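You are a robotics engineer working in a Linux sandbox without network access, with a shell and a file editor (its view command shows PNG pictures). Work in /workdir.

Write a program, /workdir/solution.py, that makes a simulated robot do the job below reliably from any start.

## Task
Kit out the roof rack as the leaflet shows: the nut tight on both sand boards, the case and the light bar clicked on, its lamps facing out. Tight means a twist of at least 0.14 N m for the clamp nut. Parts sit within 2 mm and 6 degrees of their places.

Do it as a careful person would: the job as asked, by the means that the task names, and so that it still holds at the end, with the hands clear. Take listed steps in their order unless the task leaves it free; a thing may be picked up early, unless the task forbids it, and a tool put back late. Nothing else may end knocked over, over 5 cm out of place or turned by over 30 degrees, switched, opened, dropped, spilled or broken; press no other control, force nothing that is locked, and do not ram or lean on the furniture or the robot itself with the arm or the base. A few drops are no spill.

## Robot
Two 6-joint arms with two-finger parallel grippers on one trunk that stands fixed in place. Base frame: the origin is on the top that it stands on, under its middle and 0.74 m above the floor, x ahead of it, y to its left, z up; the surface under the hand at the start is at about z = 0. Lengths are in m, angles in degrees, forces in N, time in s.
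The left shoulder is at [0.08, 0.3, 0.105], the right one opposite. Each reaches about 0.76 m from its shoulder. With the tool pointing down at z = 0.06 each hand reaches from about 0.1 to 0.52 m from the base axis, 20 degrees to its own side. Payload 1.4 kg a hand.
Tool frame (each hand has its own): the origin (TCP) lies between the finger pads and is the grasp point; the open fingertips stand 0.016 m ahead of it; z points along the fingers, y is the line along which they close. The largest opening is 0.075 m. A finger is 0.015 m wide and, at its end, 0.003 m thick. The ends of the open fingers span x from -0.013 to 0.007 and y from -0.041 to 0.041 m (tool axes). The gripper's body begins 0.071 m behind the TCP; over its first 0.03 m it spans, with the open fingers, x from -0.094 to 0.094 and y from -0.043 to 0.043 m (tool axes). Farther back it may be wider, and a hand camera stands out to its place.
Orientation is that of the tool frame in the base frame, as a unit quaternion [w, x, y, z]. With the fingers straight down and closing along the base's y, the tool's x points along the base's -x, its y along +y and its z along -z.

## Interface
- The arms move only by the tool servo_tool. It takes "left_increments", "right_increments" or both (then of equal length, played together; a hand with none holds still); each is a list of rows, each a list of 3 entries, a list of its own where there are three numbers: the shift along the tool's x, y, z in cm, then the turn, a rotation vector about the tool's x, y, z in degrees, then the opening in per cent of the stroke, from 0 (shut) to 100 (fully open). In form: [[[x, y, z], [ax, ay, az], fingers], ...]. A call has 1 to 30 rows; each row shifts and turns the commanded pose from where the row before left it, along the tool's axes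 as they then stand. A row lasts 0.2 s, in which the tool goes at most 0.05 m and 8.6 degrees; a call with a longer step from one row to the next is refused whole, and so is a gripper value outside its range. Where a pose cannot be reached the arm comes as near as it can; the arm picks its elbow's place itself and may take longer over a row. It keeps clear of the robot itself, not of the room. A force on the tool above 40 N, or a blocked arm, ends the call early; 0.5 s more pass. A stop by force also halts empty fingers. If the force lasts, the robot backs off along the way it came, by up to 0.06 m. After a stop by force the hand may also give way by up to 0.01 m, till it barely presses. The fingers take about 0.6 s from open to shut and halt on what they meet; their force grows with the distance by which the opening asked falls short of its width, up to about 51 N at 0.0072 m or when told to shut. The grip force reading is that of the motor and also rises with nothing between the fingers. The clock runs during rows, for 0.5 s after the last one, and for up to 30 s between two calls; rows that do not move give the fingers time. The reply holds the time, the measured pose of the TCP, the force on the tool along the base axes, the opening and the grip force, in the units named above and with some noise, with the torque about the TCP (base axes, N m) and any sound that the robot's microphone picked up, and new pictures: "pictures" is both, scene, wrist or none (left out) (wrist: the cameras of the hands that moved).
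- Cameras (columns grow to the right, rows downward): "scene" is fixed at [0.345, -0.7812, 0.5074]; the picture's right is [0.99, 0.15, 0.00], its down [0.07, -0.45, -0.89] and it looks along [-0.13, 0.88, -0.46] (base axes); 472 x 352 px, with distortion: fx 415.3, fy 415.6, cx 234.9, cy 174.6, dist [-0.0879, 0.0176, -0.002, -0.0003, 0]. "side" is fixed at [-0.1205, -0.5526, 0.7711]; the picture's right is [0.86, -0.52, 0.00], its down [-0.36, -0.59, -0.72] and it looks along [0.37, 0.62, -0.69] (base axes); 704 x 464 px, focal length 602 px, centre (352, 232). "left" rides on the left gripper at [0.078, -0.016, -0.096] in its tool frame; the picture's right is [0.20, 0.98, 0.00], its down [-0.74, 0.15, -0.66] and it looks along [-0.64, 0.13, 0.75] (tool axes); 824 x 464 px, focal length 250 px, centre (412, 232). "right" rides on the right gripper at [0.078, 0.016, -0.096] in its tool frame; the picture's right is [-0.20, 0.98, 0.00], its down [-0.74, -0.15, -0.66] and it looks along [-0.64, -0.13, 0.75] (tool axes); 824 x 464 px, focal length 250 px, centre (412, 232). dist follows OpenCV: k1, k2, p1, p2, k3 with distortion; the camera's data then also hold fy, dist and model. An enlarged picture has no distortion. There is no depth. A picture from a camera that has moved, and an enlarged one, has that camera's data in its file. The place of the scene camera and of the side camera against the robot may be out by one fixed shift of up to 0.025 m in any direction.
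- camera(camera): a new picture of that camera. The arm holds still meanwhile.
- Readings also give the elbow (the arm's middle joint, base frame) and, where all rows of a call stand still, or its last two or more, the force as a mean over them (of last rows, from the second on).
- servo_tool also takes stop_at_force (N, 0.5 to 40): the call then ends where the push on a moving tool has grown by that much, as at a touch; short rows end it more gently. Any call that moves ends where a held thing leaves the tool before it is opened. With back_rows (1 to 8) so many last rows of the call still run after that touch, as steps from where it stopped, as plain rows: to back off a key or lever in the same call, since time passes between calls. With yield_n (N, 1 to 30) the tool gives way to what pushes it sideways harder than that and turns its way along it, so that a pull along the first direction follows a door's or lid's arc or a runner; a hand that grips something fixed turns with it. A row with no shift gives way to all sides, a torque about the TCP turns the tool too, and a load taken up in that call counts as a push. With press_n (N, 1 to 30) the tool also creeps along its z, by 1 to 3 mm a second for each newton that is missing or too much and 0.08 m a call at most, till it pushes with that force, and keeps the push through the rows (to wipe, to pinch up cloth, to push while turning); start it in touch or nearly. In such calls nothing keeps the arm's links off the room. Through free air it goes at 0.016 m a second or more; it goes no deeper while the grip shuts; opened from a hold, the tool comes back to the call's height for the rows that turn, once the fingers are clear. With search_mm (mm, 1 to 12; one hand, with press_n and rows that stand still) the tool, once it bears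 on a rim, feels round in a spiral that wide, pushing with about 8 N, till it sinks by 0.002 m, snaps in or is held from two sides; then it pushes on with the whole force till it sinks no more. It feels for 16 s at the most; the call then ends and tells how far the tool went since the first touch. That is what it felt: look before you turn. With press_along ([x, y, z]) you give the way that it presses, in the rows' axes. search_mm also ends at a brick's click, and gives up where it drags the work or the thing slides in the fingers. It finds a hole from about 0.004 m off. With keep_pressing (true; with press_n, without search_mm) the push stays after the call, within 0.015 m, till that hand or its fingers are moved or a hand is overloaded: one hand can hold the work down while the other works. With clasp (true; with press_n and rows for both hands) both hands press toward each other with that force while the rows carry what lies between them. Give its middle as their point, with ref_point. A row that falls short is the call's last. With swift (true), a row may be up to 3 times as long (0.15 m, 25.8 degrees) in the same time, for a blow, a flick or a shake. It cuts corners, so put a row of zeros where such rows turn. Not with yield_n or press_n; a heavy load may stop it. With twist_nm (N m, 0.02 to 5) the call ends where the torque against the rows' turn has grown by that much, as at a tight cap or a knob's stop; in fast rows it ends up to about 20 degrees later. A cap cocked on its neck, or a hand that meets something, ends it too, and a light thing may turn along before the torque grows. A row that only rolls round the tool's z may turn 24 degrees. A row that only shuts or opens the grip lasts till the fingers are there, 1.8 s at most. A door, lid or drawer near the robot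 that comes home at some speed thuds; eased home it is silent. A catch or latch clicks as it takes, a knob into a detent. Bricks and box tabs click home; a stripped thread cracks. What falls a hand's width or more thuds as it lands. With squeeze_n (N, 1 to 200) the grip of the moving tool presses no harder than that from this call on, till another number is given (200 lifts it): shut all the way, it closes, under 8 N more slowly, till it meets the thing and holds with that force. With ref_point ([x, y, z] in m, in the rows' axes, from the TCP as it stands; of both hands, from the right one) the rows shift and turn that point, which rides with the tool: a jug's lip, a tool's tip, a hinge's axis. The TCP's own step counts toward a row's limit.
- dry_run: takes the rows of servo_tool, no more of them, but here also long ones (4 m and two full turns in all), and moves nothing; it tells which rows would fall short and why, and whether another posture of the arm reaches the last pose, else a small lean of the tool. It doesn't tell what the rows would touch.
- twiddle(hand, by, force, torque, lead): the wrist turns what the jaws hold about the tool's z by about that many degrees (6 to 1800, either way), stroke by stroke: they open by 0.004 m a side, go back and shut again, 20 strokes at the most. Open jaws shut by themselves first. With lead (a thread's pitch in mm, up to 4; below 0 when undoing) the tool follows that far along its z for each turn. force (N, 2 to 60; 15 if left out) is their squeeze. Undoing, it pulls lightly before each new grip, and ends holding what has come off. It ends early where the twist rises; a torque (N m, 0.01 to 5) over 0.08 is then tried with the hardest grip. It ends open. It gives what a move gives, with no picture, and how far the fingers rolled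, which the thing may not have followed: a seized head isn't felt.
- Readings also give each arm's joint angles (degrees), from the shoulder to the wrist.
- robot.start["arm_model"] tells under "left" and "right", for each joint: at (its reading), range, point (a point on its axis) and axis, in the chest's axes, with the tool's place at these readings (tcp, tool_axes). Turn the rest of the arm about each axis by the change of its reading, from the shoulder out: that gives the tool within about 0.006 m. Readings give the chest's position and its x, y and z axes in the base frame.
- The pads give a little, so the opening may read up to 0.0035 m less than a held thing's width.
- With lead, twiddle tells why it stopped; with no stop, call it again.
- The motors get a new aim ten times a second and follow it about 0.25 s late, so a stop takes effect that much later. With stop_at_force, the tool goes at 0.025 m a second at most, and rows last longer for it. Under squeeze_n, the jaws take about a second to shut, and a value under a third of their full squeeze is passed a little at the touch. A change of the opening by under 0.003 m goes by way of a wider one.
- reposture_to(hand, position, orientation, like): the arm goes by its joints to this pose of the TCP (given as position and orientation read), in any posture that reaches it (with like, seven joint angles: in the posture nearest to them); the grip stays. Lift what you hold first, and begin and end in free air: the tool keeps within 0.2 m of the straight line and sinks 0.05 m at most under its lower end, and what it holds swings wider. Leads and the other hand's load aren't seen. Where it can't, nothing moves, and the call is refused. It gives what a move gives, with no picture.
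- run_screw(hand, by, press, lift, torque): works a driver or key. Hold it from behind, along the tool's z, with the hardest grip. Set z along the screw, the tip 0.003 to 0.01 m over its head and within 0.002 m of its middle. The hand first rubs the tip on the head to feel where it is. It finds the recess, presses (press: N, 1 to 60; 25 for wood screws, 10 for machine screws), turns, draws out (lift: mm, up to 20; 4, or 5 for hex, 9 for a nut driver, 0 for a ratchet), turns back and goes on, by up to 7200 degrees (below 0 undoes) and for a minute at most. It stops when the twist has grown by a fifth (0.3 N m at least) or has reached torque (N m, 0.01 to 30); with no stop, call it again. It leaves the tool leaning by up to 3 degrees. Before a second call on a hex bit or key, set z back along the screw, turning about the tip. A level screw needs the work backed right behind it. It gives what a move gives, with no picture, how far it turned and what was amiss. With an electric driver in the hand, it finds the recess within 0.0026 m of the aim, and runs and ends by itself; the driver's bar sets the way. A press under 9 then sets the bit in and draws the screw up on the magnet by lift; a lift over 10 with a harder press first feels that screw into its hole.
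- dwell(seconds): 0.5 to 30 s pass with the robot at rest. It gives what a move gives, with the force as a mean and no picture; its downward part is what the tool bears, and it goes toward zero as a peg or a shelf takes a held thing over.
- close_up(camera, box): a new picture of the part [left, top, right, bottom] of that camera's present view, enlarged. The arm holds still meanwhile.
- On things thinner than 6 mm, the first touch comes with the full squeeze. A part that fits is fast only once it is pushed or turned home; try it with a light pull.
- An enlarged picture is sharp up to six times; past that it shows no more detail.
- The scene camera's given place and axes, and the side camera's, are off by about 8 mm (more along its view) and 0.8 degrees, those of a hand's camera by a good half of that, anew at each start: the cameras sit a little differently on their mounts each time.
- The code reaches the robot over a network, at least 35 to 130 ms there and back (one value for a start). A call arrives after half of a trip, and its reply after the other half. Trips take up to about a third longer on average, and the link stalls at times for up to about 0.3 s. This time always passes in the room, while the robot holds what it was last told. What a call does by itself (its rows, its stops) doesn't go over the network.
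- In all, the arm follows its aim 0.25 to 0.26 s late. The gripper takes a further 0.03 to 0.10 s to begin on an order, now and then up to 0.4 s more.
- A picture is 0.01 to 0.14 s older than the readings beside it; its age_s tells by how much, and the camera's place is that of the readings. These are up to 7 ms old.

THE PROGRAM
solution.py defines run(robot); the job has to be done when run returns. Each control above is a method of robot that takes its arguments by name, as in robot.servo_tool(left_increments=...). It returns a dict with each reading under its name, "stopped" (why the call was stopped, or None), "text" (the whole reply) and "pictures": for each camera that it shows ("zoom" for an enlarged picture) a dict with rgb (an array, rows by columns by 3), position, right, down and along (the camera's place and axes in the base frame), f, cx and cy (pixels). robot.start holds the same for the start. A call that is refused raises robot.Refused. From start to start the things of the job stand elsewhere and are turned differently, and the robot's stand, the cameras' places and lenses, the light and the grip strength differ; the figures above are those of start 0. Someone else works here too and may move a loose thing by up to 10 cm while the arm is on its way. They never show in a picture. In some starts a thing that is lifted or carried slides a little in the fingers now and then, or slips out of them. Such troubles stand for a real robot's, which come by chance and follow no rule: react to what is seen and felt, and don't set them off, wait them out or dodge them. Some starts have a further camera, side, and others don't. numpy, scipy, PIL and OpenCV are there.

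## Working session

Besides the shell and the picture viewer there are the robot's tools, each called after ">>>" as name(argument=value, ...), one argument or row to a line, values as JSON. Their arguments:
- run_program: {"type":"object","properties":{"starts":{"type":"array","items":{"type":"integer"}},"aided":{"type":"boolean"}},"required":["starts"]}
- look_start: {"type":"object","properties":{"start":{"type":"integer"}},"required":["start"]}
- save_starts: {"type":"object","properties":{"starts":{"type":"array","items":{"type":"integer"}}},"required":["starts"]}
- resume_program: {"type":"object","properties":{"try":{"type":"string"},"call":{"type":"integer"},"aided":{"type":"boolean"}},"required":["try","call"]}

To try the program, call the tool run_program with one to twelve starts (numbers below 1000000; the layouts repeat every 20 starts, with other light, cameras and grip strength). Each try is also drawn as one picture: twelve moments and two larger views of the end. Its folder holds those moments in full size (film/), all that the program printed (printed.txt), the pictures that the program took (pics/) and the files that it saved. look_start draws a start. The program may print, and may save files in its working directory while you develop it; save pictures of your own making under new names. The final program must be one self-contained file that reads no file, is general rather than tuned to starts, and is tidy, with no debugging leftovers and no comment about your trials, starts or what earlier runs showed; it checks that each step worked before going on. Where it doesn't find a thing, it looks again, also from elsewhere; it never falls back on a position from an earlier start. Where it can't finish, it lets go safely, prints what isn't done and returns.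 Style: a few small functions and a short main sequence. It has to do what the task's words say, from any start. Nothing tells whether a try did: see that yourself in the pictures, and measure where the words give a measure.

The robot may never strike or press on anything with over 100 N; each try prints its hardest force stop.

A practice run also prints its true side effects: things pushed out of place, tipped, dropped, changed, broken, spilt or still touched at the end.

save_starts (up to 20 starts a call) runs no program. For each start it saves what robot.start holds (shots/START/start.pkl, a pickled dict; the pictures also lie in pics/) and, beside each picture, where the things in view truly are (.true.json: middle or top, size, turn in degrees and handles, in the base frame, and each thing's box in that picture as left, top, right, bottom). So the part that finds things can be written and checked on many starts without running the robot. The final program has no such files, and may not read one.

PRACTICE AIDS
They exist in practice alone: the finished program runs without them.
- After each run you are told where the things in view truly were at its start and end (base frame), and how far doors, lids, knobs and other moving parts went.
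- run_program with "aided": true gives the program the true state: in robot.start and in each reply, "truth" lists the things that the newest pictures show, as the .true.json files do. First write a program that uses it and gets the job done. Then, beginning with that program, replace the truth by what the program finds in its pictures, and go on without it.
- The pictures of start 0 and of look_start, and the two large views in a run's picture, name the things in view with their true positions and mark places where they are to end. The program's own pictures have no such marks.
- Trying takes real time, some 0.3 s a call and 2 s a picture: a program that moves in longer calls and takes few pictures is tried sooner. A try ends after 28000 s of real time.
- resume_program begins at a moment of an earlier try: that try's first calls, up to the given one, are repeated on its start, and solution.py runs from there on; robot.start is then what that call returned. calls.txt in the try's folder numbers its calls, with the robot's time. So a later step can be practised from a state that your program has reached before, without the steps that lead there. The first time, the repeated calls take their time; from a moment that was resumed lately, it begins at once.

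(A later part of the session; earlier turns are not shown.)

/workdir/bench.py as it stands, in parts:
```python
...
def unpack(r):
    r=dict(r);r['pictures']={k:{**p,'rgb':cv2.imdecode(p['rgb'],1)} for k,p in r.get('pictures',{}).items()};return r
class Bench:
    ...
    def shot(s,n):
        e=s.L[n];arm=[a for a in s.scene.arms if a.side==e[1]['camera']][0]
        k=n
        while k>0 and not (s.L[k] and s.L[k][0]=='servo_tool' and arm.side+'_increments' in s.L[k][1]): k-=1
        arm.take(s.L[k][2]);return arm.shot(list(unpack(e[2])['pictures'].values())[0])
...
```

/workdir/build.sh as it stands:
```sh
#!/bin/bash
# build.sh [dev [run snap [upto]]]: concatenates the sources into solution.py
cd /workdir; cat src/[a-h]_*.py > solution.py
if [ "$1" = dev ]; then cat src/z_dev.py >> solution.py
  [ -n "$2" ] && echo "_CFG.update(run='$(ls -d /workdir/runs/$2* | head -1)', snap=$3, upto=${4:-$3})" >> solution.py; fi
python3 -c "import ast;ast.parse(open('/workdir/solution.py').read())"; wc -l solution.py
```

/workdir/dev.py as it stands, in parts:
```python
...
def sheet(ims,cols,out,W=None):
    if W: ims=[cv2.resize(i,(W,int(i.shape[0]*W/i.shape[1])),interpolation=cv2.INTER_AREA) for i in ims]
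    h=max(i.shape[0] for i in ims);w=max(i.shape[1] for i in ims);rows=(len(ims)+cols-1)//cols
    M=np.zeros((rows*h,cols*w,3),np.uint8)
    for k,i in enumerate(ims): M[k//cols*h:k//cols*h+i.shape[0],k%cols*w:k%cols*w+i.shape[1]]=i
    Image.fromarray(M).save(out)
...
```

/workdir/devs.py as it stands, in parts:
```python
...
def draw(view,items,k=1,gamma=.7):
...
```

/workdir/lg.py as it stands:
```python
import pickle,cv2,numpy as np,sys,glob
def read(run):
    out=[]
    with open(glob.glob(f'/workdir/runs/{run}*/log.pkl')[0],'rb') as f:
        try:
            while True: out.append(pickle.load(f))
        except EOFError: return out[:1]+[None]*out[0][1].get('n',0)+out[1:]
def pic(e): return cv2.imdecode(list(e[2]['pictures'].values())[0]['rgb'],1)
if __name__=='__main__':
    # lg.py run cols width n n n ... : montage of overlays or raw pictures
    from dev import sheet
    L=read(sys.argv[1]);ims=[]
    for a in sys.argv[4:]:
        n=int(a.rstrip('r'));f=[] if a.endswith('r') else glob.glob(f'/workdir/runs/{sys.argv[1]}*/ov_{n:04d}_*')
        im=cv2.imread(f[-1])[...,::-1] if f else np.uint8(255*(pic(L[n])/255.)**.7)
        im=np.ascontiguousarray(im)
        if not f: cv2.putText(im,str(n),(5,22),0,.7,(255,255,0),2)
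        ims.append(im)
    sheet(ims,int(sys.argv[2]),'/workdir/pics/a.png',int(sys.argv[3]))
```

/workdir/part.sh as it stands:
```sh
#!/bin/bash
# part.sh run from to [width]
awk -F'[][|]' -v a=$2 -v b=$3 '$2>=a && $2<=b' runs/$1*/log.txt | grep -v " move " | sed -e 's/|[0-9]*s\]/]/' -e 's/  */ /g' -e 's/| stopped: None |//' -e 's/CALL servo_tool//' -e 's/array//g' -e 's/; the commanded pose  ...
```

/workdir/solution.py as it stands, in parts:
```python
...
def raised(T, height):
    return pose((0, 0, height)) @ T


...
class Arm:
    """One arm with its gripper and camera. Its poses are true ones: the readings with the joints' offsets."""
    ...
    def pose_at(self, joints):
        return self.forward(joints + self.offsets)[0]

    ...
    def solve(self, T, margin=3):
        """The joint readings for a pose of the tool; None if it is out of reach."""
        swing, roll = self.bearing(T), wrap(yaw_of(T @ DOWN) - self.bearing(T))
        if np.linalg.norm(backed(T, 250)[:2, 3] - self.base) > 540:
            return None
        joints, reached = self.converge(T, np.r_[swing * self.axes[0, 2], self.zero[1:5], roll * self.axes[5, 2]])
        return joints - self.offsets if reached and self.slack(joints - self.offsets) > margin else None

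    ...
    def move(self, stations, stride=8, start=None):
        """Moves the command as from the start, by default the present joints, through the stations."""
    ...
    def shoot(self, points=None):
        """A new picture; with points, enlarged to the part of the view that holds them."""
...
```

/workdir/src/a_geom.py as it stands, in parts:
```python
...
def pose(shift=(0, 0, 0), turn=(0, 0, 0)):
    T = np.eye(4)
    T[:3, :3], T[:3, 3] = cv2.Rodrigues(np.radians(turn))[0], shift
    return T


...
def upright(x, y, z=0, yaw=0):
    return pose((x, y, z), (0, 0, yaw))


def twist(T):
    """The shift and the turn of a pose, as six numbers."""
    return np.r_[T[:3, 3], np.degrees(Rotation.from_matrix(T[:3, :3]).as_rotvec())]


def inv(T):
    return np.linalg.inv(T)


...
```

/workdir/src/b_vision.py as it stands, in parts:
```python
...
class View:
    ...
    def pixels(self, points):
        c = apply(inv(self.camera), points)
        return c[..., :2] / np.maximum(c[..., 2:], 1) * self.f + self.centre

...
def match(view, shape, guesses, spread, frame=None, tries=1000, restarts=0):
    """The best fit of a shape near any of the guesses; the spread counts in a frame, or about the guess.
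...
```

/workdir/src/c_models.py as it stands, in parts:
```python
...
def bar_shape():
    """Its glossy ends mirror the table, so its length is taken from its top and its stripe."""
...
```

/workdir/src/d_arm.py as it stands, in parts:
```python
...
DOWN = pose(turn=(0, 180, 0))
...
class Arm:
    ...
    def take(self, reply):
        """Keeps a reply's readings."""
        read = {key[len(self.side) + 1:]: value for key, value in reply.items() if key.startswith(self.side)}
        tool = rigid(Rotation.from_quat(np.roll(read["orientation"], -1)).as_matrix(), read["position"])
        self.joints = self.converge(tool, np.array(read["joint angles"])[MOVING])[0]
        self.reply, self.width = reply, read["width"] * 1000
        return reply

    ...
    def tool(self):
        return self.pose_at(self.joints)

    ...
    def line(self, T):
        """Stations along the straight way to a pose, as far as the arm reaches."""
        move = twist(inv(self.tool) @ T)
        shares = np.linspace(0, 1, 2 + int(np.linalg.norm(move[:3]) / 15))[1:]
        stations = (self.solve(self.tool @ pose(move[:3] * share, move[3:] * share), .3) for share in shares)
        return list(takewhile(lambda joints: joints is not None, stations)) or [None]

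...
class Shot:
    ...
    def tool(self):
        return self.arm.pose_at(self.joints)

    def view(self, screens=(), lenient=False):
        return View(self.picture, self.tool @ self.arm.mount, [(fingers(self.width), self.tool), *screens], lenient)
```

View /workdir/pics/a.png

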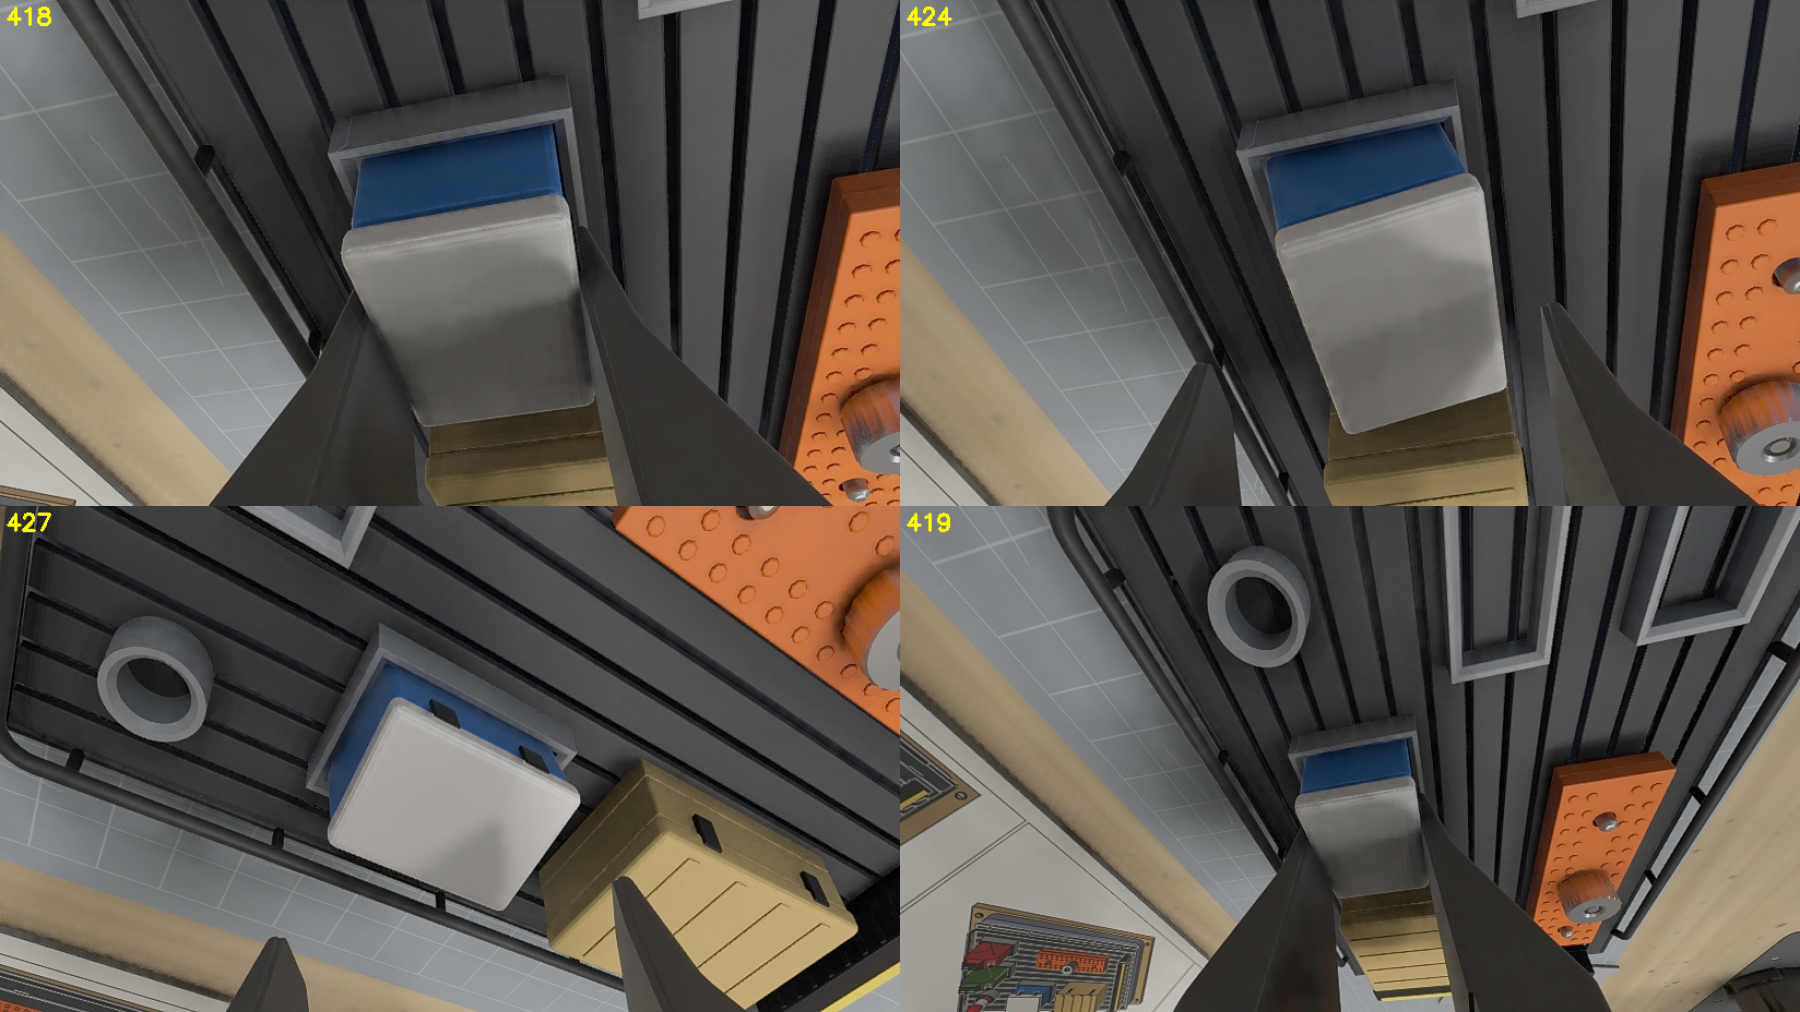

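```bash
cd /workdir; grep -n "MOUNT light" runs/023_start66/log.txt | head -3; n=$(grep "MOUNT light" runs/023_start66/log.txt | head -1 | sed 's/\[\([0-9]*\).*/\1/'); ./part.sh 023_start66 $n $((n+22)) 170; grep "light bar" runs/023_start66/log.txt | head -2; ls runs/023_start66/ | grep ov_ | awk -F_ -v n=$n '$2>=n' | head -8
```

```text
467:[469|1889s] #### MOUNT light bar
475:[474|1914s] #### MOUNT light bar
483:[479|1942s] #### MOUNT light bar
[469] measure share 0.98 n 80 [302.6 30.8 45.6 0. -0.3 148.4] True
[469] off [ 0. -0.8 -0.8 -0.2 -0. 0.1]
[469] = check 
[469] #### MOUNT light bar
[472] measure share 0.91 n 143 [ 580.7 255.3 1.2 -0.8 -3.4 -178.3] True
[472] = inspect True
[472] off [ 227.5 138.7 -28.8 -0.7 -3.4 -176.8]
[472] PLAN light bar [ 580.7 255.3 1.2 -0.8 -3.4 -178.3] 15.4 ('left', ([ 4. , -0. , 25.4, 34.3, -0. , 176.7]), ([230., 204., 0., 0., 0., 60.]))
[474] measure share 0.30 n 20 [ 595.4 254.6 7.5 -2.5 -3.5 -176.5] False
[474] ! pick the light bar is no longer there
[474] = put_back 
[474] #### MOUNT light bar
[477] measure share 0.95 n 129 [ 583.5 258.5 0.8 -0.6 0. -178.1] True
[477] = inspect True
[477] off [ 230.2 141.9 -29.2 -0.6 0. -176.6]
[477] PLAN light bar [ 583.5 258.5 0.8 -0.6 0. -178.1] 15.4 ('left', ([ 4. , -0. , 25.4, 34.3, -0. , 176.7]), ([230., 204., 0., 0., 0., 60.]))
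[479] measure share 0.12 n 8 [585.3 248.7 0.9 0.8 -0.3 178.1] False
[479] ! pick the light bar is no longer there
[479] = put_back 
[479] #### MOUNT light bar
[482] measure share 0.97 n 134 [ 584.8 258.5 0.8 -0.9 0.1 -178.1] True
[482] = inspect True
[482] off [ 231.5 142. -29.2 -0.9 0. -176.6]
[482] PLAN light bar [ 584.8 258.5 0.8 -0.9 0.1 -178.1] 15.4 ('left', ([ 4. , -0. , 25.4, 34.3, -0. , 176.7]), ([230., 204., 0., 0., 0., 60.]))
[484] measure share 0.32 n 24 [ 596.8 255. 3.1 -2.5 0.3 -177.9] False
[484] ! pick the light bar is no longer there
[484] = put_back 
[484] #### MOUNT light bar
[487] measure share 0.95 n 133 [ 585. 258.6 0.6 -0.9 0.1 -178.1] True
[487] = inspect True
[487] off [ 231.7 142.1 -29.4 -0.9 0. -176.6]
[487] PLAN light bar [ 585. 258.6 0.6 -0.9 0.1 -178.1] 15.4 ('left', ([ 4. , -0. , 25.4, 34.3, -0. , 176.7]), ([230., 204., 0., 0., 0., 60.]))
[489] measure share 0.10 n 7 [588.1 248.6 1.1 1.1 -0.5 178.8] False
[489] ! pick the light bar is no longer there
[489] = put_back 
[489] #### MOUNT light bar
     light bar [ 579.2  257.9   -0.2   -0.6   -0.5 -178.4] 
[469|1889s] #### MOUNT light bar
ov_0469_measure.jpg
ov_0472_measure.jpg
ov_0474_measure.jpg
ov_0477_measure.jpg
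ov_0479_measure.jpg
ov_0482_measure.jpg
ov_0484_measure.jpg
ov_0487_measure.jpg
```

```bash
cd /workdir; python3 lg.py 023_start66 2 900 472 474 479 484; python3 - <<E
import lg
L=lg.read('023_start66')
for n in range(470,480):
    r=L[n][2];k=L[n][1]
    print(n,L[n][0],{a:b for a,b in k.items() if 'incr' not in a},r.get('left_position'),r.get('left_joint angles'))
E
```

```text
470 servo_tool {} [0.5518, 0.2672, 0.0975] [0.5, 50.4, 0.0, 38.3, 77.7, 90.4, 42.8]
471 camera {'camera': 'left'} None None
472 close_up {'camera': 'left', 'box': [256, 3, 627, 212]} None None
473 servo_tool {} [0.5492, 0.2651, 0.0488] [4.0, 44.9, 0.0, 59.1, 58.2, 92.0, 8.6]
474 close_up {'camera': 'left', 'box': [198, 0, 694, 279]} None None
475 servo_tool {} [0.5491, 0.2636, 0.0749] [1.1, 53.2, 0.0, 38.1, 78.2, 91.0, 42.5]
476 camera {'camera': 'left'} None None
477 close_up {'camera': 'left', 'box': [241, 21, 624, 237]} None None
478 servo_tool {} [0.5531, 0.2672, 0.0461] [4.4, 46.4, 0.0, 57.0, 59.1, 93.9, 8.3]
479 close_up {'camera': 'left', 'box': [195, 0, 696, 282]} None None
```

View /workdir/pics/a.png

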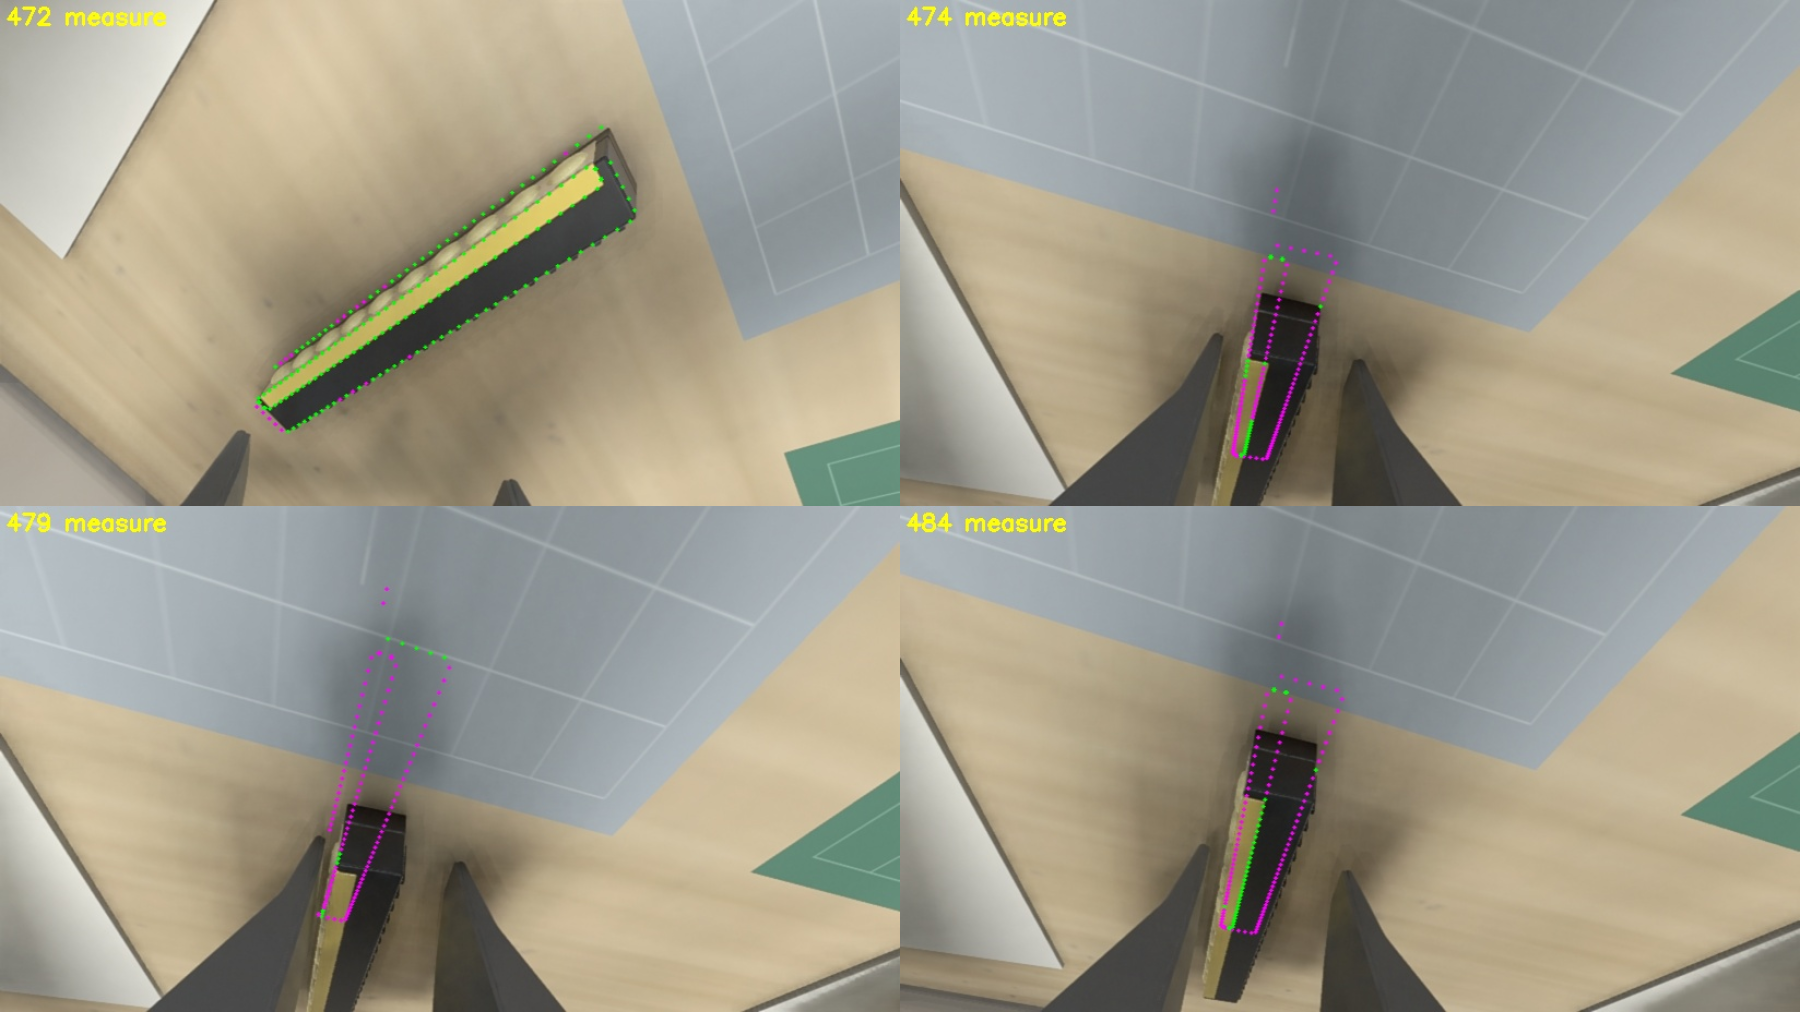

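```bash
cd /workdir; cat devs.py dev.py | head -70; grep SURVEY runs/023_start66/log.txt; cat > t39.py <<'E'
from bench import *
b=Bench('023_start66',469);sc=b.scene;part=sc.parts[3]
for n in (472,474,477,479,484):
    s=b.shot(n);v=s.view()
    print(n,'tool',twist(s.tool@DOWN),'cam',v.camera[:3,3],'axis from vertical',np.degrees(np.arccos(-v.camera[2,2])),s.picture['f'],s.picture['cx'],s.picture['cy'], s.picture['position'])
    g=[upright(583+dx,258,dz,-178) for dx in (-30,0,30,60) for dz in (0,15,30)]
    f=match(v,part.shape,g,(20,8,10,3,6,4),restarts=100)
    print('   ',twist(f.pose@upright(0,0,0,180)),f.share,f.support)
E
python3 t39.py
```

```text
from dev import *
import os,time
g=load('a_geom','b_vision','c_models','d_arm','e_scene','f_plan','g_job');globals().update(g)
np.set_printoptions(precision=1,suppress=True,linewidth=200)
def truth(layout):
    seen=[]
    for f in sorted(glob.glob(f'/workdir/shots/{layout%20}/pics/*.true.json')):
        d=json.load(open(f))
        for t in (d if isinstance(d,list) else d.get('things',d.get('truth'))):
            if not any(s['name']==t['name'] and np.allclose(s['centre'],t['centre'],atol=.003) for s in seen): seen.append(t)
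    return seen
def survey_shots(s):
    d=f'/workdir/runs/009_start{s}/pics/';out=[];arms=[]
    class R: start=pickle.load(open(f'/workdir/shots/{s%20}/start.pkl','rb'))
    for h in('right','left'):
        p=R.start['pictures'][h]=picfile(d+'000_'+h);W=campose(p)@inv(nominal(h))
        R.start[h+'_position']=W[:3,3]/1000;R.start[h+'_orientation']=np.roll(Rotation.from_matrix(W[:3,:3]).as_quat(),1)
        A=Arm(R,h);arms.append(A)
        for f in sorted(glob.glob(d+f'*_{h}.png')):
            p=picfile(f[:-4]);A.joints=A.solve(campose(p)@inv(nominal(h)),-10);sh=A.shot(p);sh.name=os.path.basename(f)[:-4];out.append(sh)
    return arms,out
def wire(im,v,shape,T,col=(0,255,0)):
    for rings in shape.rings:
        px=v.pixels(apply(T,rings)).round().astype(int)
        for r in px: cv2.polylines(im,[r],True,col,1)
        for r in px.transpose(1,0,2): cv2.polylines(im,[np.ascontiguousarray(r)],False,col,1)
def draw(view,items,k=1,gamma=.7):
    im=(255*(view.rgb/255.)**gamma).astype(np.uint8)
    if k!=1: im=cv2.resize(im,None,fx=k,fy=k,interpolation=cv2.INTER_CUBIC)
    im=np.ascontiguousarray(im)
    for shape,T in items:
        l=Outline(view,shape,T)
        if not len(l.point): continue
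        off,suit=l.crossings(2);ok=((np.abs(off)<1.2)&(suit>.15)).any(1)
        for p,o in zip(l.pixel,ok): cv2.circle(im,tuple(int(round(c)) for c in ((p+.5)*k-.5)*16),18,(0,255,0) if o else (255,0,255),-1,cv2.LINE_AA,4)
    return im
def scatter(x,y,bad,title,W=560,H=400):
    im=np.full((H,W,3),255,np.uint8);x0,x1,y0,y1=x.min(),x.max(),y.min(),y.max()
    f=lambda a,b:(int(40+(a-x0)/(x1-x0)*(W-50)),int(H-25-(b-y0)/(y1-y0)*(H-45)))
    for v in np.linspace(x0,x1,7): cv2.line(im,f(v,y0),f(v,y1),(220,)*3);cv2.putText(im,f'{v:.0f}',(f(v,y0)[0]-15,H-8),0,.4,(0,0,0))
    for v in np.linspace(y0,y1,7): cv2.line(im,f(x0,v),f(x1,v),(220,)*3);cv2.putText(im,f'{v:.0f}',(2,f(x0,v)[1]+4),0,.4,(0,0,0))
    for a,b,c in zip(x,y,bad): cv2.circle(im,f(a,b),3,(230,0,0) if c else (0,170,0),-1)
    cv2.putText(im,title,(50,14),0,.5,(0,0,0));return im
import pickle,glob,json,numpy as np,cv2
from PIL import Image
def load(*names):
    g={}
    for n in names: exec(compile(open(f'/workdir/src/{n}.py').read(),n,'exec'),g)
    return g
def campose(p):
    T=np.eye(4);u,_,v=np.linalg.svd(np.array([p['right'],p['down'],p['along']]).T);T[:3,:3]=u@v;T[:3,3]=np.array(p['position'])*1000;return T
def toolpose(o,h):
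    from scipy.spatial.transform import Rotation
    q=o[h+'_orientation'];T=np.eye(4);T[:3,:3]=Rotation.from_quat([*q[1:],q[0]]).as_matrix();T[:3,3]=np.array(o[h+'_position'])*1000;return T
def picfile(f):
    p=json.load(open(f+'.json'));p['rgb']=np.array(Image.open(f+'.png').convert('RGB'));return p
def draw(g,view,items,k=1,gamma=.7,rgb=None):
    im=(255*((view.rgb if rgb is None else rgb)/255.)**gamma).astype(np.uint8)
    if k!=1: im=cv2.resize(im,None,fx=k,fy=k,interpolation=cv2.INTER_CUBIC)
    im=np.ascontiguousarray(im)
    for shape,T in items:
        l=g['Outline'](view,shape,T)
        if not len(l.point): continue
        off,suit=l.crossings(view,2)
        ok=((np.abs(off)<1.2)&(suit>.15)).any(1)
        for p,o in zip(l.pixel,ok): cv2.circle(im,tuple(int(round(c)) for c in ((p+.5)*k-.5)*16),12,(0,255,0) if o else (255,0,255),-1,cv2.LINE_AA,4)
    return im
def sheet(ims,cols,out,W=None):
    if W: ims=[cv2.resize(i,(W,int(i.shape[0]*W/i.shape[1])),interpolation=cv2.INTER_AREA) for i in ims]
    h=max(i.shape[0] for i in ims);w=max(i.shape[1] for i in ims);rows=(len(ims)+cols-1)//cols
[56|817s] SURVEY rack [305.2  31.7   0.    0.    0.   -1.5] sightings [7, 7] [array([-1.1, -0.2, -0.2, -1.6,  1.1,  3.5]), array([ 0.3,  0.1, -0.5, -3.7, -1.9, -1.6])] [array([513.2, -46.7,   4.7]), array([528.4, 653.1,  -2. ])] 
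472 tool [567.6 259.7 101.9  -7.7 -16.3  39.8] cam [494.8 204.2 179.3] axis from vertical 52.30748174216339 555.7 346.5 508.4 [0.5 0.2 0.2]
    [580.  255.4   0.8  -2.3   1.8   2.1] 0.9212723942157219 141.80617841637314
474 tool [563.6 256.9  48.9  -1.9 -21.1   2.7] cam [462.4 240.8 111.2] axis from vertical 61.38887876912867 415.9 355.5 385.4 [0.4 0.2 0.1]
    [613.8 254.8  30.2  -0.6  -3.3   1.9] 0.85058469092326 32.820995481269975
477 tool [562.8 255.9  83.8  -6.2 -13.8  39.2] cam [493.1 200.4 163.9] axis from vertical 50.57479432564526 537.7 368.0 453.3 [0.5 0.2 0.2]
    [583.9 258.2   1.6   0.1  -0.5   1.6] 0.9726100290975004 134.06319425061514
479 tool [569.6 258.6  52.7  -0.1 -22.1   2.4] cam [467.4 240.5 112.8] axis from vertical 62.65903999383231 411.7 356.9 381.6 [0.4 0.2 0.1]
    [622.1 254.1  33.9   0.6  -1.4   2. ] 0.9344732764604521 32.07848834146039
484 tool [574.9 257.3  57.   -0.6 -22.6   2.5] cam [472.2 239.7 116.3] axis from vertical 63.08391883142821 421.8 343.8 390.9 [0.5 0.2 0.1]
    [617.3 253.6  25.   -0.3  -4.7   1.5] 0.8858393902041993 59.755565862359234
```

```bash
cd /workdir; cat > t39.py <<'E'
from bench import *
b=Bench('023_start66',469);sc=b.scene;part=sc.parts[3]
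ims=[]
for n in (472,474,477,479):
    s=b.shot(n);v=s.view()
    G=np.stack(np.broadcast_arrays(*np.ogrid[700:400:-.5,450:100:-.5],0.),-1)
    im=cv2.remap(v.rgb,np.float32(v.pixels(G)),None,cv2.INTER_LINEAR).astype(np.uint8)
    for x in range(400,700,50): cv2.line(im,(0,(700-x)*2),(20,(700-x)*2),(255,0,0));cv2.putText(im,str(x),(22,(700-x)*2),0,.5,(255,0,0))
    for y in range(100,450,50): cv2.putText(im,str(y),((450-y)*2,12),0,.5,(255,0,0))
    ims.append(im)
sheet(ims,2,'pics/a.png')
E
python3 t39.py
```

```text
(no output)
```

View /workdir/pics/a.png

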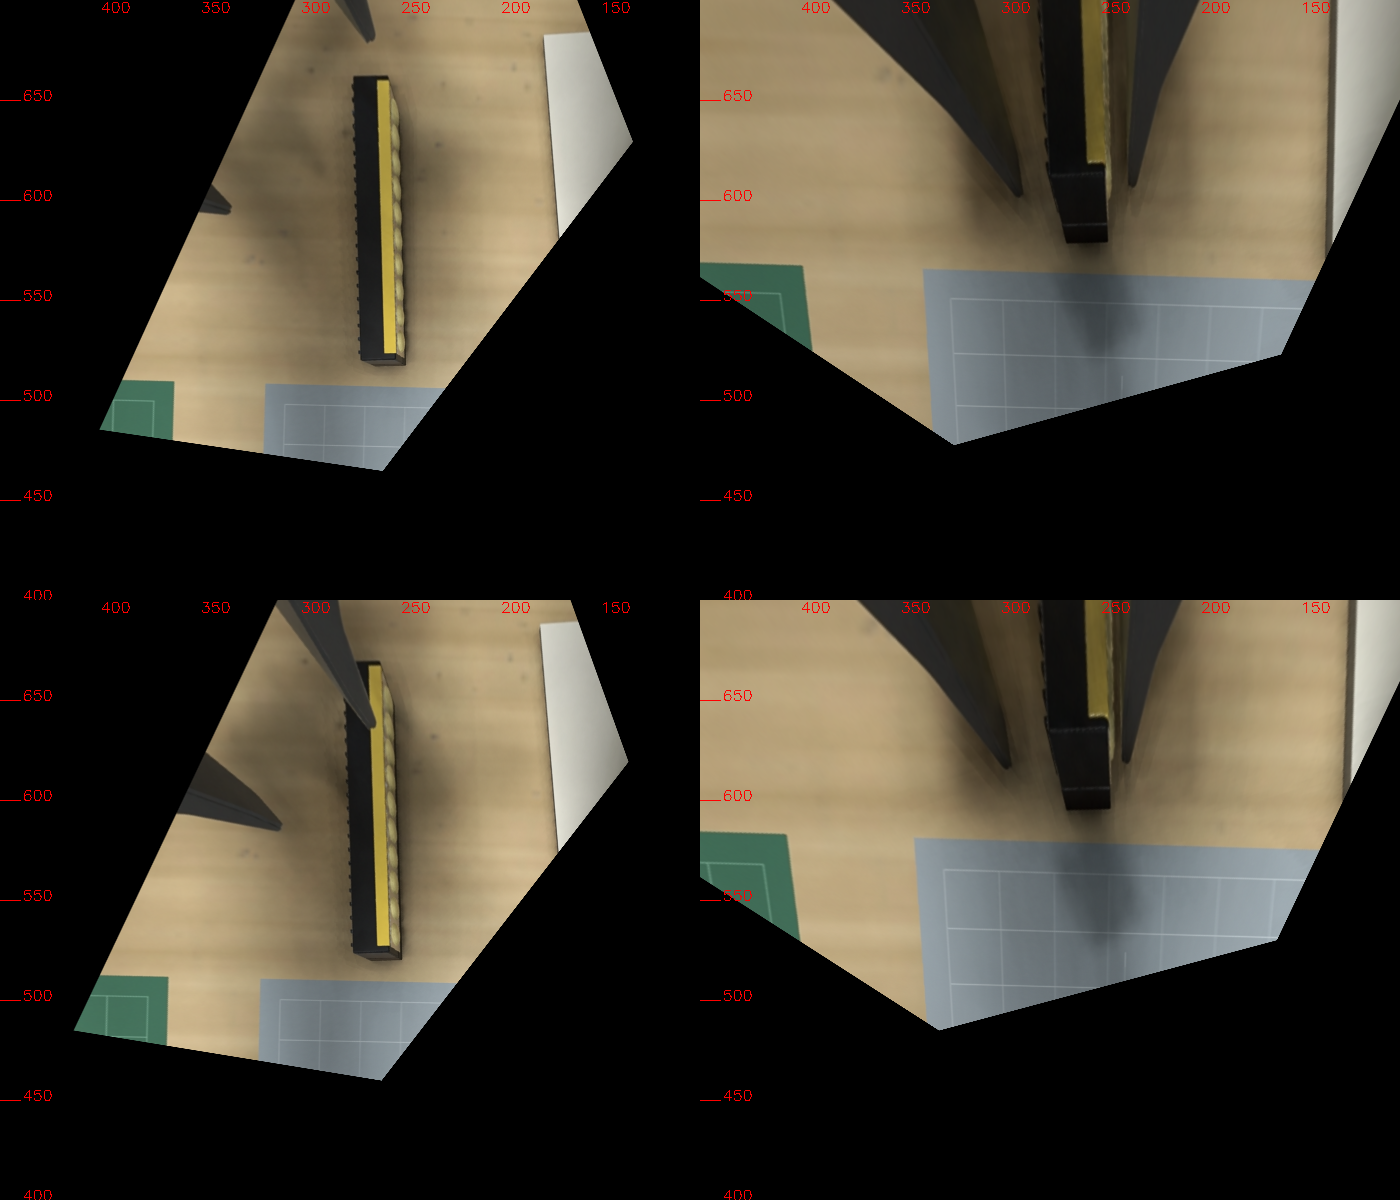

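```bash
cd /workdir; python3 - <<E
import lg,numpy as np
np.set_printoptions(precision=2,suppress=True,linewidth=200)
L=lg.read('023_start66')
for n in (470,473,478,483,488):
    r=L[n][2];k=L[n][1]
    print(n,len(k['left_increments']),r['time'],r['left_position'],r['left_orientation'],r['left_wrist_force'],r['left_torque'],r['left_joint angles'],r['left_elbow'])
    p=list(L[n+1][2]['pictures'].values())[0];print('   ',{a:b for a,b in p.items() if a!='rgb'},L[n+1][2].get('time'))
print(L[473][2]['text'])
for r in L[473][1]['left_increments']: print(np.array(r[0]),np.array(r[1]),r[2])
E
ls runs/023_start66/film
```

```text
470 25 860.6 [0.5518, 0.2672, 0.0975] [0.111, -0.359, 0.926, -0.04] [-3.0, 0.5, -0.8] [-0.03, -0.06, -0.05] [0.5, 50.4, 0.0, 38.3, 77.7, 90.4, 42.8] [0.2824, 0.2968, 0.2727]
    {'position': array([0.48, 0.2 , 0.18]), 'right': array([-0.79,  0.59, -0.19]), 'down': array([0.28, 0.61, 0.74]), 'along': array([ 0.55,  0.53, -0.64]), 'f': 250.3, 'cx': 412.0, 'cy': 232.0, 'age_s': 0.044} None
473 15 868.4 [0.5492, 0.2651, 0.0488] [0.155, -0.043, 0.987, 0.0] [-5.1, 1.1, 0.0] [-0.06, 0.0, 0.04] [4.0, 44.9, 0.0, 59.1, 58.2, 92.0, 8.6] [0.2675, 0.2853, 0.2927]
    {'position': array([0.44, 0.24, 0.11]), 'right': array([-0.28,  0.96, -0.07]), 'down': array([0.5 , 0.21, 0.84]), 'along': array([ 0.82,  0.2 , -0.53]), 'f': 415.9, 'cx': 355.5, 'cy': 385.4, 'age_s': 0.026} None
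478 14 884.7 [0.5531, 0.2672, 0.0461] [0.154, -0.039, 0.987, 0.017] [-10.3, 1.2, -2.4] [-0.01, -0.05, 0.06] [4.4, 46.4, 0.0, 57.0, 59.1, 93.9, 8.3] [0.2708, 0.2821, 0.2878]
    {'position': array([0.45, 0.24, 0.12]), 'right': array([-0.27,  0.96, -0.04]), 'down': array([0.48, 0.18, 0.86]), 'along': array([ 0.83,  0.21, -0.51]), 'f': 411.7, 'cx': 356.9, 'cy': 381.6, 'age_s': 0.047} None
483 14 900.7 [0.5577, 0.2659, 0.0503] [0.158, -0.04, 0.987, 0.013] [0.5, 1.2, 1.3] [-0.04, 0.03, -0.03] [4.3, 47.3, 0.0, 54.5, 60.3, 93.5, 8.4] [0.2761, 0.2853, 0.2844]
    {'position': array([0.45, 0.24, 0.12]), 'right': array([-0.27,  0.96, -0.06]), 'down': array([0.48, 0.18, 0.86]), 'along': array([ 0.84,  0.21, -0.51]), 'f': 421.8, 'cx': 343.8, 'cy': 390.9, 'age_s': 0.031} None
488 14 916.3 [0.557, 0.2657, 0.0481] [0.158, -0.039, 0.986, 0.016] [-3.8, 0.6, 0.8] [-0.01, 0.08, 0.0] [4.5, 47.0, 0.0, 55.6, 59.4, 93.8, 8.3] [0.2753, 0.2844, 0.287]
    {'position': array([0.45, 0.24, 0.12]), 'right': array([-0.27,  0.96, -0.05]), 'down': array([0.47, 0.18, 0.86]), 'along': array([ 0.84,  0.21, -0.5 ]), 'f': 417.5, 'cx': 345.3, 'cy': 387.0, 'age_s': 0.042} None
time: 868.4
left_position: [0.5492, 0.2651, 0.0488]
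left_orientation: [0.155, -0.043, 0.987, 0.0]
left_wrist_force: [-5.1, 1.1, 0.0]
left_torque: [-0.06, 0.0, 0.04]
left_width: 0.0375
left_grasp_force: 0.0
left_joint angles: [4.0, 44.9, 0.0, 59.1, 58.2, 92.0, 8.6]
left_elbow: [0.2675, 0.2853, 0.2927]
right_position: [0.242, -0.5079, 0.1954]
right_orientation: [0.108, 0.382, 0.917, -0.029]
right_wrist_force: [0.0, 0.6, 0.8]
right_torque: [0.02, -0.05, 0.02]
right_width: 0.0537
right_grasp_force: 0.0
right_joint angles: [-49.8, 1.1, 0.0, 86.5, 80.0, 87.3, -4.3]
right_elbow: [0.0764, -0.3172, 0.3686]
left joints allow a turn about the tool's z of: [130.0, -110.0]
chest position: [0.0, 0.0001, 0.1049]
chest axes: [[1.0, 0.0, 0.0], [0.0, 1.0, 0.0], [0.0, 0.0, 1.0]]
[-0.28 -0.24 -1.  ] [ 0. -0. -0.] 50.666666666666664
[-0.1  -0.08 -0.95] [ 0. -0. -0.] 50.666666666666664
[ 0.05  0.12 -2.02] [ 1.45 -1.37 -0.06] 50.666666666666664
[ 0.12 -0.03  0.22] [ 0.14 -0.39  7.64] 50.666666666666664
[ 0.05 -0.05  0.22] [ 0.1  -0.41  7.63] 50.666666666666664
[-0.01 -0.06  0.22] [ 0.05 -0.42  7.63] 50.666666666666664
[-0.08 -0.06  0.22] [ 0.01 -0.42  7.63] 50.666666666666664
[-0.15 -0.05  0.22] [-0.04 -0.42  7.62] 50.666666666666664
[ 0.09 -0.01  0.62] [-0.  0.  0.] 50.666666666666664
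[0.21 0.01 0.64] [-0.  0.  0.] 50.666666666666664
[0.33 0.02 0.65] [-0.  0.  0.] 50.666666666666664
[0.27 0.   0.95] [ 0. -0. -0.] 50.666666666666664
[0.36 0.02 0.95] [ 0. -0. -0.] 50.666666666666664
[0.62 0.02 1.9 ] [-0.  0.  0.] 50.666666666666664
[0.62 0.02 1.9 ] [-0.  0.  0.] 50.666666666666664
00_0s.png
01_26s.png
02_89s.png
03_146s.png
04_183s.png
05_234s.png
06_334s.png
07_416s.png
08_514s.png
09_641s.png
10_885s.png
11_1013s.png
```

View /workdir/runs/023_start66/film/10_885s.png

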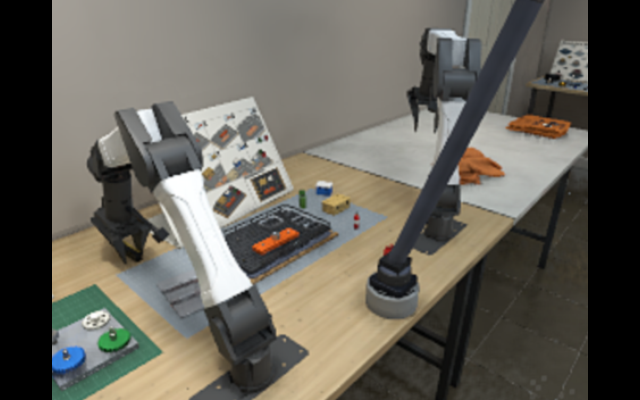

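```bash
cd /workdir; cp solution.py old/sol_023b.py; cat > x_far.py <<'E'

def _run(robot):
    arm = Arm(robot, "left")
    arm.offsets = np.array([0.3, 0.1, -0.5, -3.7, -1.9, -1.6]); arm.opening = 38
    J = lambda *q: np.array(q, float)
    goal = arm.pose_at(J(4.3, 47.3, 54.5, 60.3, 93.5, 8.4))
    arm.move([J(0.5, 50.4, 38.3, 77.7, 90.4, 42.8)]); arm.shoot()
    for h in (70, 50, 35, 20, 10, 0, 20, 50):
        arm.move([arm.solve(raised(goal, h), 0)], 2); arm.shoot()
    arm.move([J(0.5, 50.4, 38.3, 77.7, 90.4, 42.8)]); arm.shoot()
    arm.move([arm.solve(raised(goal, 70), 0), arm.solve(raised(goal, 35), 0), arm.solve(goal, 0)]); arm.shoot()
    robot.camera(camera="scene")
    arm.move([arm.solve(raised(goal, 70), 0)])
E
./build.sh dev; cat x_far.py >> solution.py
```

```text
1418 solution.py
```

>>> run_program(
  starts=[66],
  aided=true,
)

```text
start 66: the program ran to its end; ended at 25 s after 24 calls; force stops 0; side effects: none; picture: runs/024_start66/film.png
truly, at the start (base frame, m): sand board middle [0.322, 0.272, 0.017], turned -10.0 degrees; sand board middle [0.312, 0.214, 0.017], turned -10.0 degrees; model jerry can middle [0.077, -0.114, 0.024], turned 79.0 degrees; model jerry can middle [0.423, -0.189, 0.024], turned -39.0 degrees; model extinguisher middle [0.234, -0.19, 0.022], turned -40.0 degrees; model cool box middle [0.435, -0.294, 0.016], turned 28.0 degrees; clamp nut middle [0.435, 0.216, 0.006], turned 88.0 degrees; model cargo case middle [0.341, -0.237, 0.015], turned -89.0 degrees; light bar middle [0.561, 0.266, 0.011], turned 93.0 degrees; board rest middle [0.317, 0.243, 0.007], turned -10.0 degrees; spur gear middle [0.351, 0.422, 0.02], turned -90.0 degrees; output gear middle [0.275, 0.422, 0.027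], turned -90.0 degrees; gear block middle [0.313, 0.46, 0.006], turned -90.0 degrees; input gear middle [0.351, 0.498, 0.032], turned -90.0 degrees; idler gear middle [0.275, 0.498, 0.027], turned -90.0 degrees; thumb nut middle [0.423, 0.53, 0.006], turned -90.0 degrees
truly, at the end (base frame, m): sand board middle [0.322, 0.272, 0.017], turned -10.0 degrees; sand board middle [0.312, 0.214, 0.017], turned -10.0 degrees; model jerry can middle [0.077, -0.114, 0.024], turned 79.0 degrees; model jerry can middle [0.423, -0.189, 0.024], turned -39.0 degrees; model extinguisher middle [0.234, -0.19, 0.022], turned -40.0 degrees; model cool box middle [0.435, -0.294, 0.016], turned 28.0 degrees; clamp nut middle [0.435, 0.216, 0.006], turned 88.0 degrees; model cargo case middle [0.341, -0.237, 0.015], turned -89.0 degrees; light bar middle [0.561, 0.266, 0.011], turned 93.0 degrees; board rest middle [0.317, 0.243, 0.007], turned -10.0 degrees; spur gear middle [0.351, 0.422, 0.02], turned -90.0 degrees; roof rack leaflet middle [0.591, -0.029, 0.133], turned -84.0 degrees; thumb nut middle [0.423, 0.53, 0.006], turned -90.0 degrees; input gear middle [0.351, 0.498, 0.032], turned -90.0 degrees; gear block middle [0.313, 0.46, 0.006], turned -90.0 degrees; output gear middle [0.275, 0.422, 0.027], turned -90.0 degrees
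```

```bash
cd /workdir; cat > t39.py <<'E'
from bench import *
L=lg.read('024_start66')
class R: start=unpack(L[0][2])
arm=Arm(R,'left');sh=bar_shape();ims=[]
print(twist(inv(arm.given_mount)@arm.mount),arm.bias[:3,3])
for n,e in enumerate(L):
    if e[0]=='servo_tool': arm.take(e[2]);F=e[2]['left_wrist_force']
    if e[0]=='camera' and e[1]['camera']=='left':
        s=arm.shot(unpack(e[2])['pictures']['left']);v=s.view()
        g=[upright(561+dx,266,dz,-177) for dx in (-15,0,15,30,45) for dz in (0,10,20,30)]
        f=match(v,sh,g,(10,8,6,3,4,4),restarts=100)
        print(n,s.joints,s.tool[:3,3],F,'   ',twist(f.pose@upright(0,0,0,180)),round(f.share,2),round(f.support))
        ims.append(draw(v,[(sh,f.pose)]))
sheet(ims,3,'pics/a.png',640)
E
python3 t39.py
```

```text
[ 0.6  3.   5.4 -0.   0.2  0.1] [ 0.6 -1.1 -0.5]
2 [ 0.5 48.7 39.6 78.1 90.2 42.4] [546.4 266.4 105.3] [-9.4, 0.7, -2.2]     [550.1 265.8  -7.1  -3.2   6.4   4.9] 0.91 140
4 [ 4.1 58.6 17.9 84.7 93.6  9.5] [565.1 267.6 116.7] [-3.5, 0.2, -0.6]     [549.8 267.3   2.9   0.2  -0.    3.7] 0.86 76
6 [ 4.1 50.7 37.9 74.3 93.5  8. ] [555.8 268.7  95.5] [-3.9, -0.1, -0.9]     [585.  266.3  23.    1.2   0.1   4. ] 0.82 76
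8 [ 4.4 49.6 42.1 71.7 93.6  8. ] [553.5 266.2  85.8] [-11.4, 1.1, -3.9]     [559.2 267.9  -3.7   1.    4.5   4.1] 0.88 90
10 [ 4.4 48.4 47.6 65.3 93.6  8.1] [562.  265.3  73. ] [0.8, 0.2, 0.7]     [558.4 267.   -5.1   0.9   4.5   4.2] 0.92 88
12 [ 4.4 47.7 51.8 62.5 93.6  8.6] [558.6 265.7  59.1] [9.5, -0.5, 2.1]     [559.7 267.4  -5.2   1.2   3.2   4.1] 0.86 83
14 [ 4.3 47.3 54.4 60.5 93.5  8.6] [557.  266.8  50.6] [6.7, 0.1, 2.6]     [557.7 268.   -3.9   1.7   5.1   4.4] 0.98 86
16 [ 4.2 48.3 48.6 65.3 93.5  8.5] [558.5 266.9  68.5] [-9.5, -0.1, -2.9]     [558.5 268.8  -4.6   1.1   4.7   4.4] 0.95 92
18 [ 4.3 50.4 38.3 73.7 93.5  8.3] [557.  266.2  96.5] [-8.6, 0.9, -4.1]     [557.9 268.7  -2.6   0.9   5.    4.3] 0.9 91
20 [ 0.6 50.6 37.5 78.  90.6 42. ] [552.4 267.1  99.3] [0.1, 0.6, -1.3]     [559.9 265.    3.4  -3.3   0.7   3.2] 0.86 134
22 [ 4.1 45.3 55.9 58.7 93.   9.5] [560.2 265.3  61.3] [-2.9, 0.6, -0.8]     [576.8 265.4   7.8   1.    3.2   4.2] 0.91 72
```

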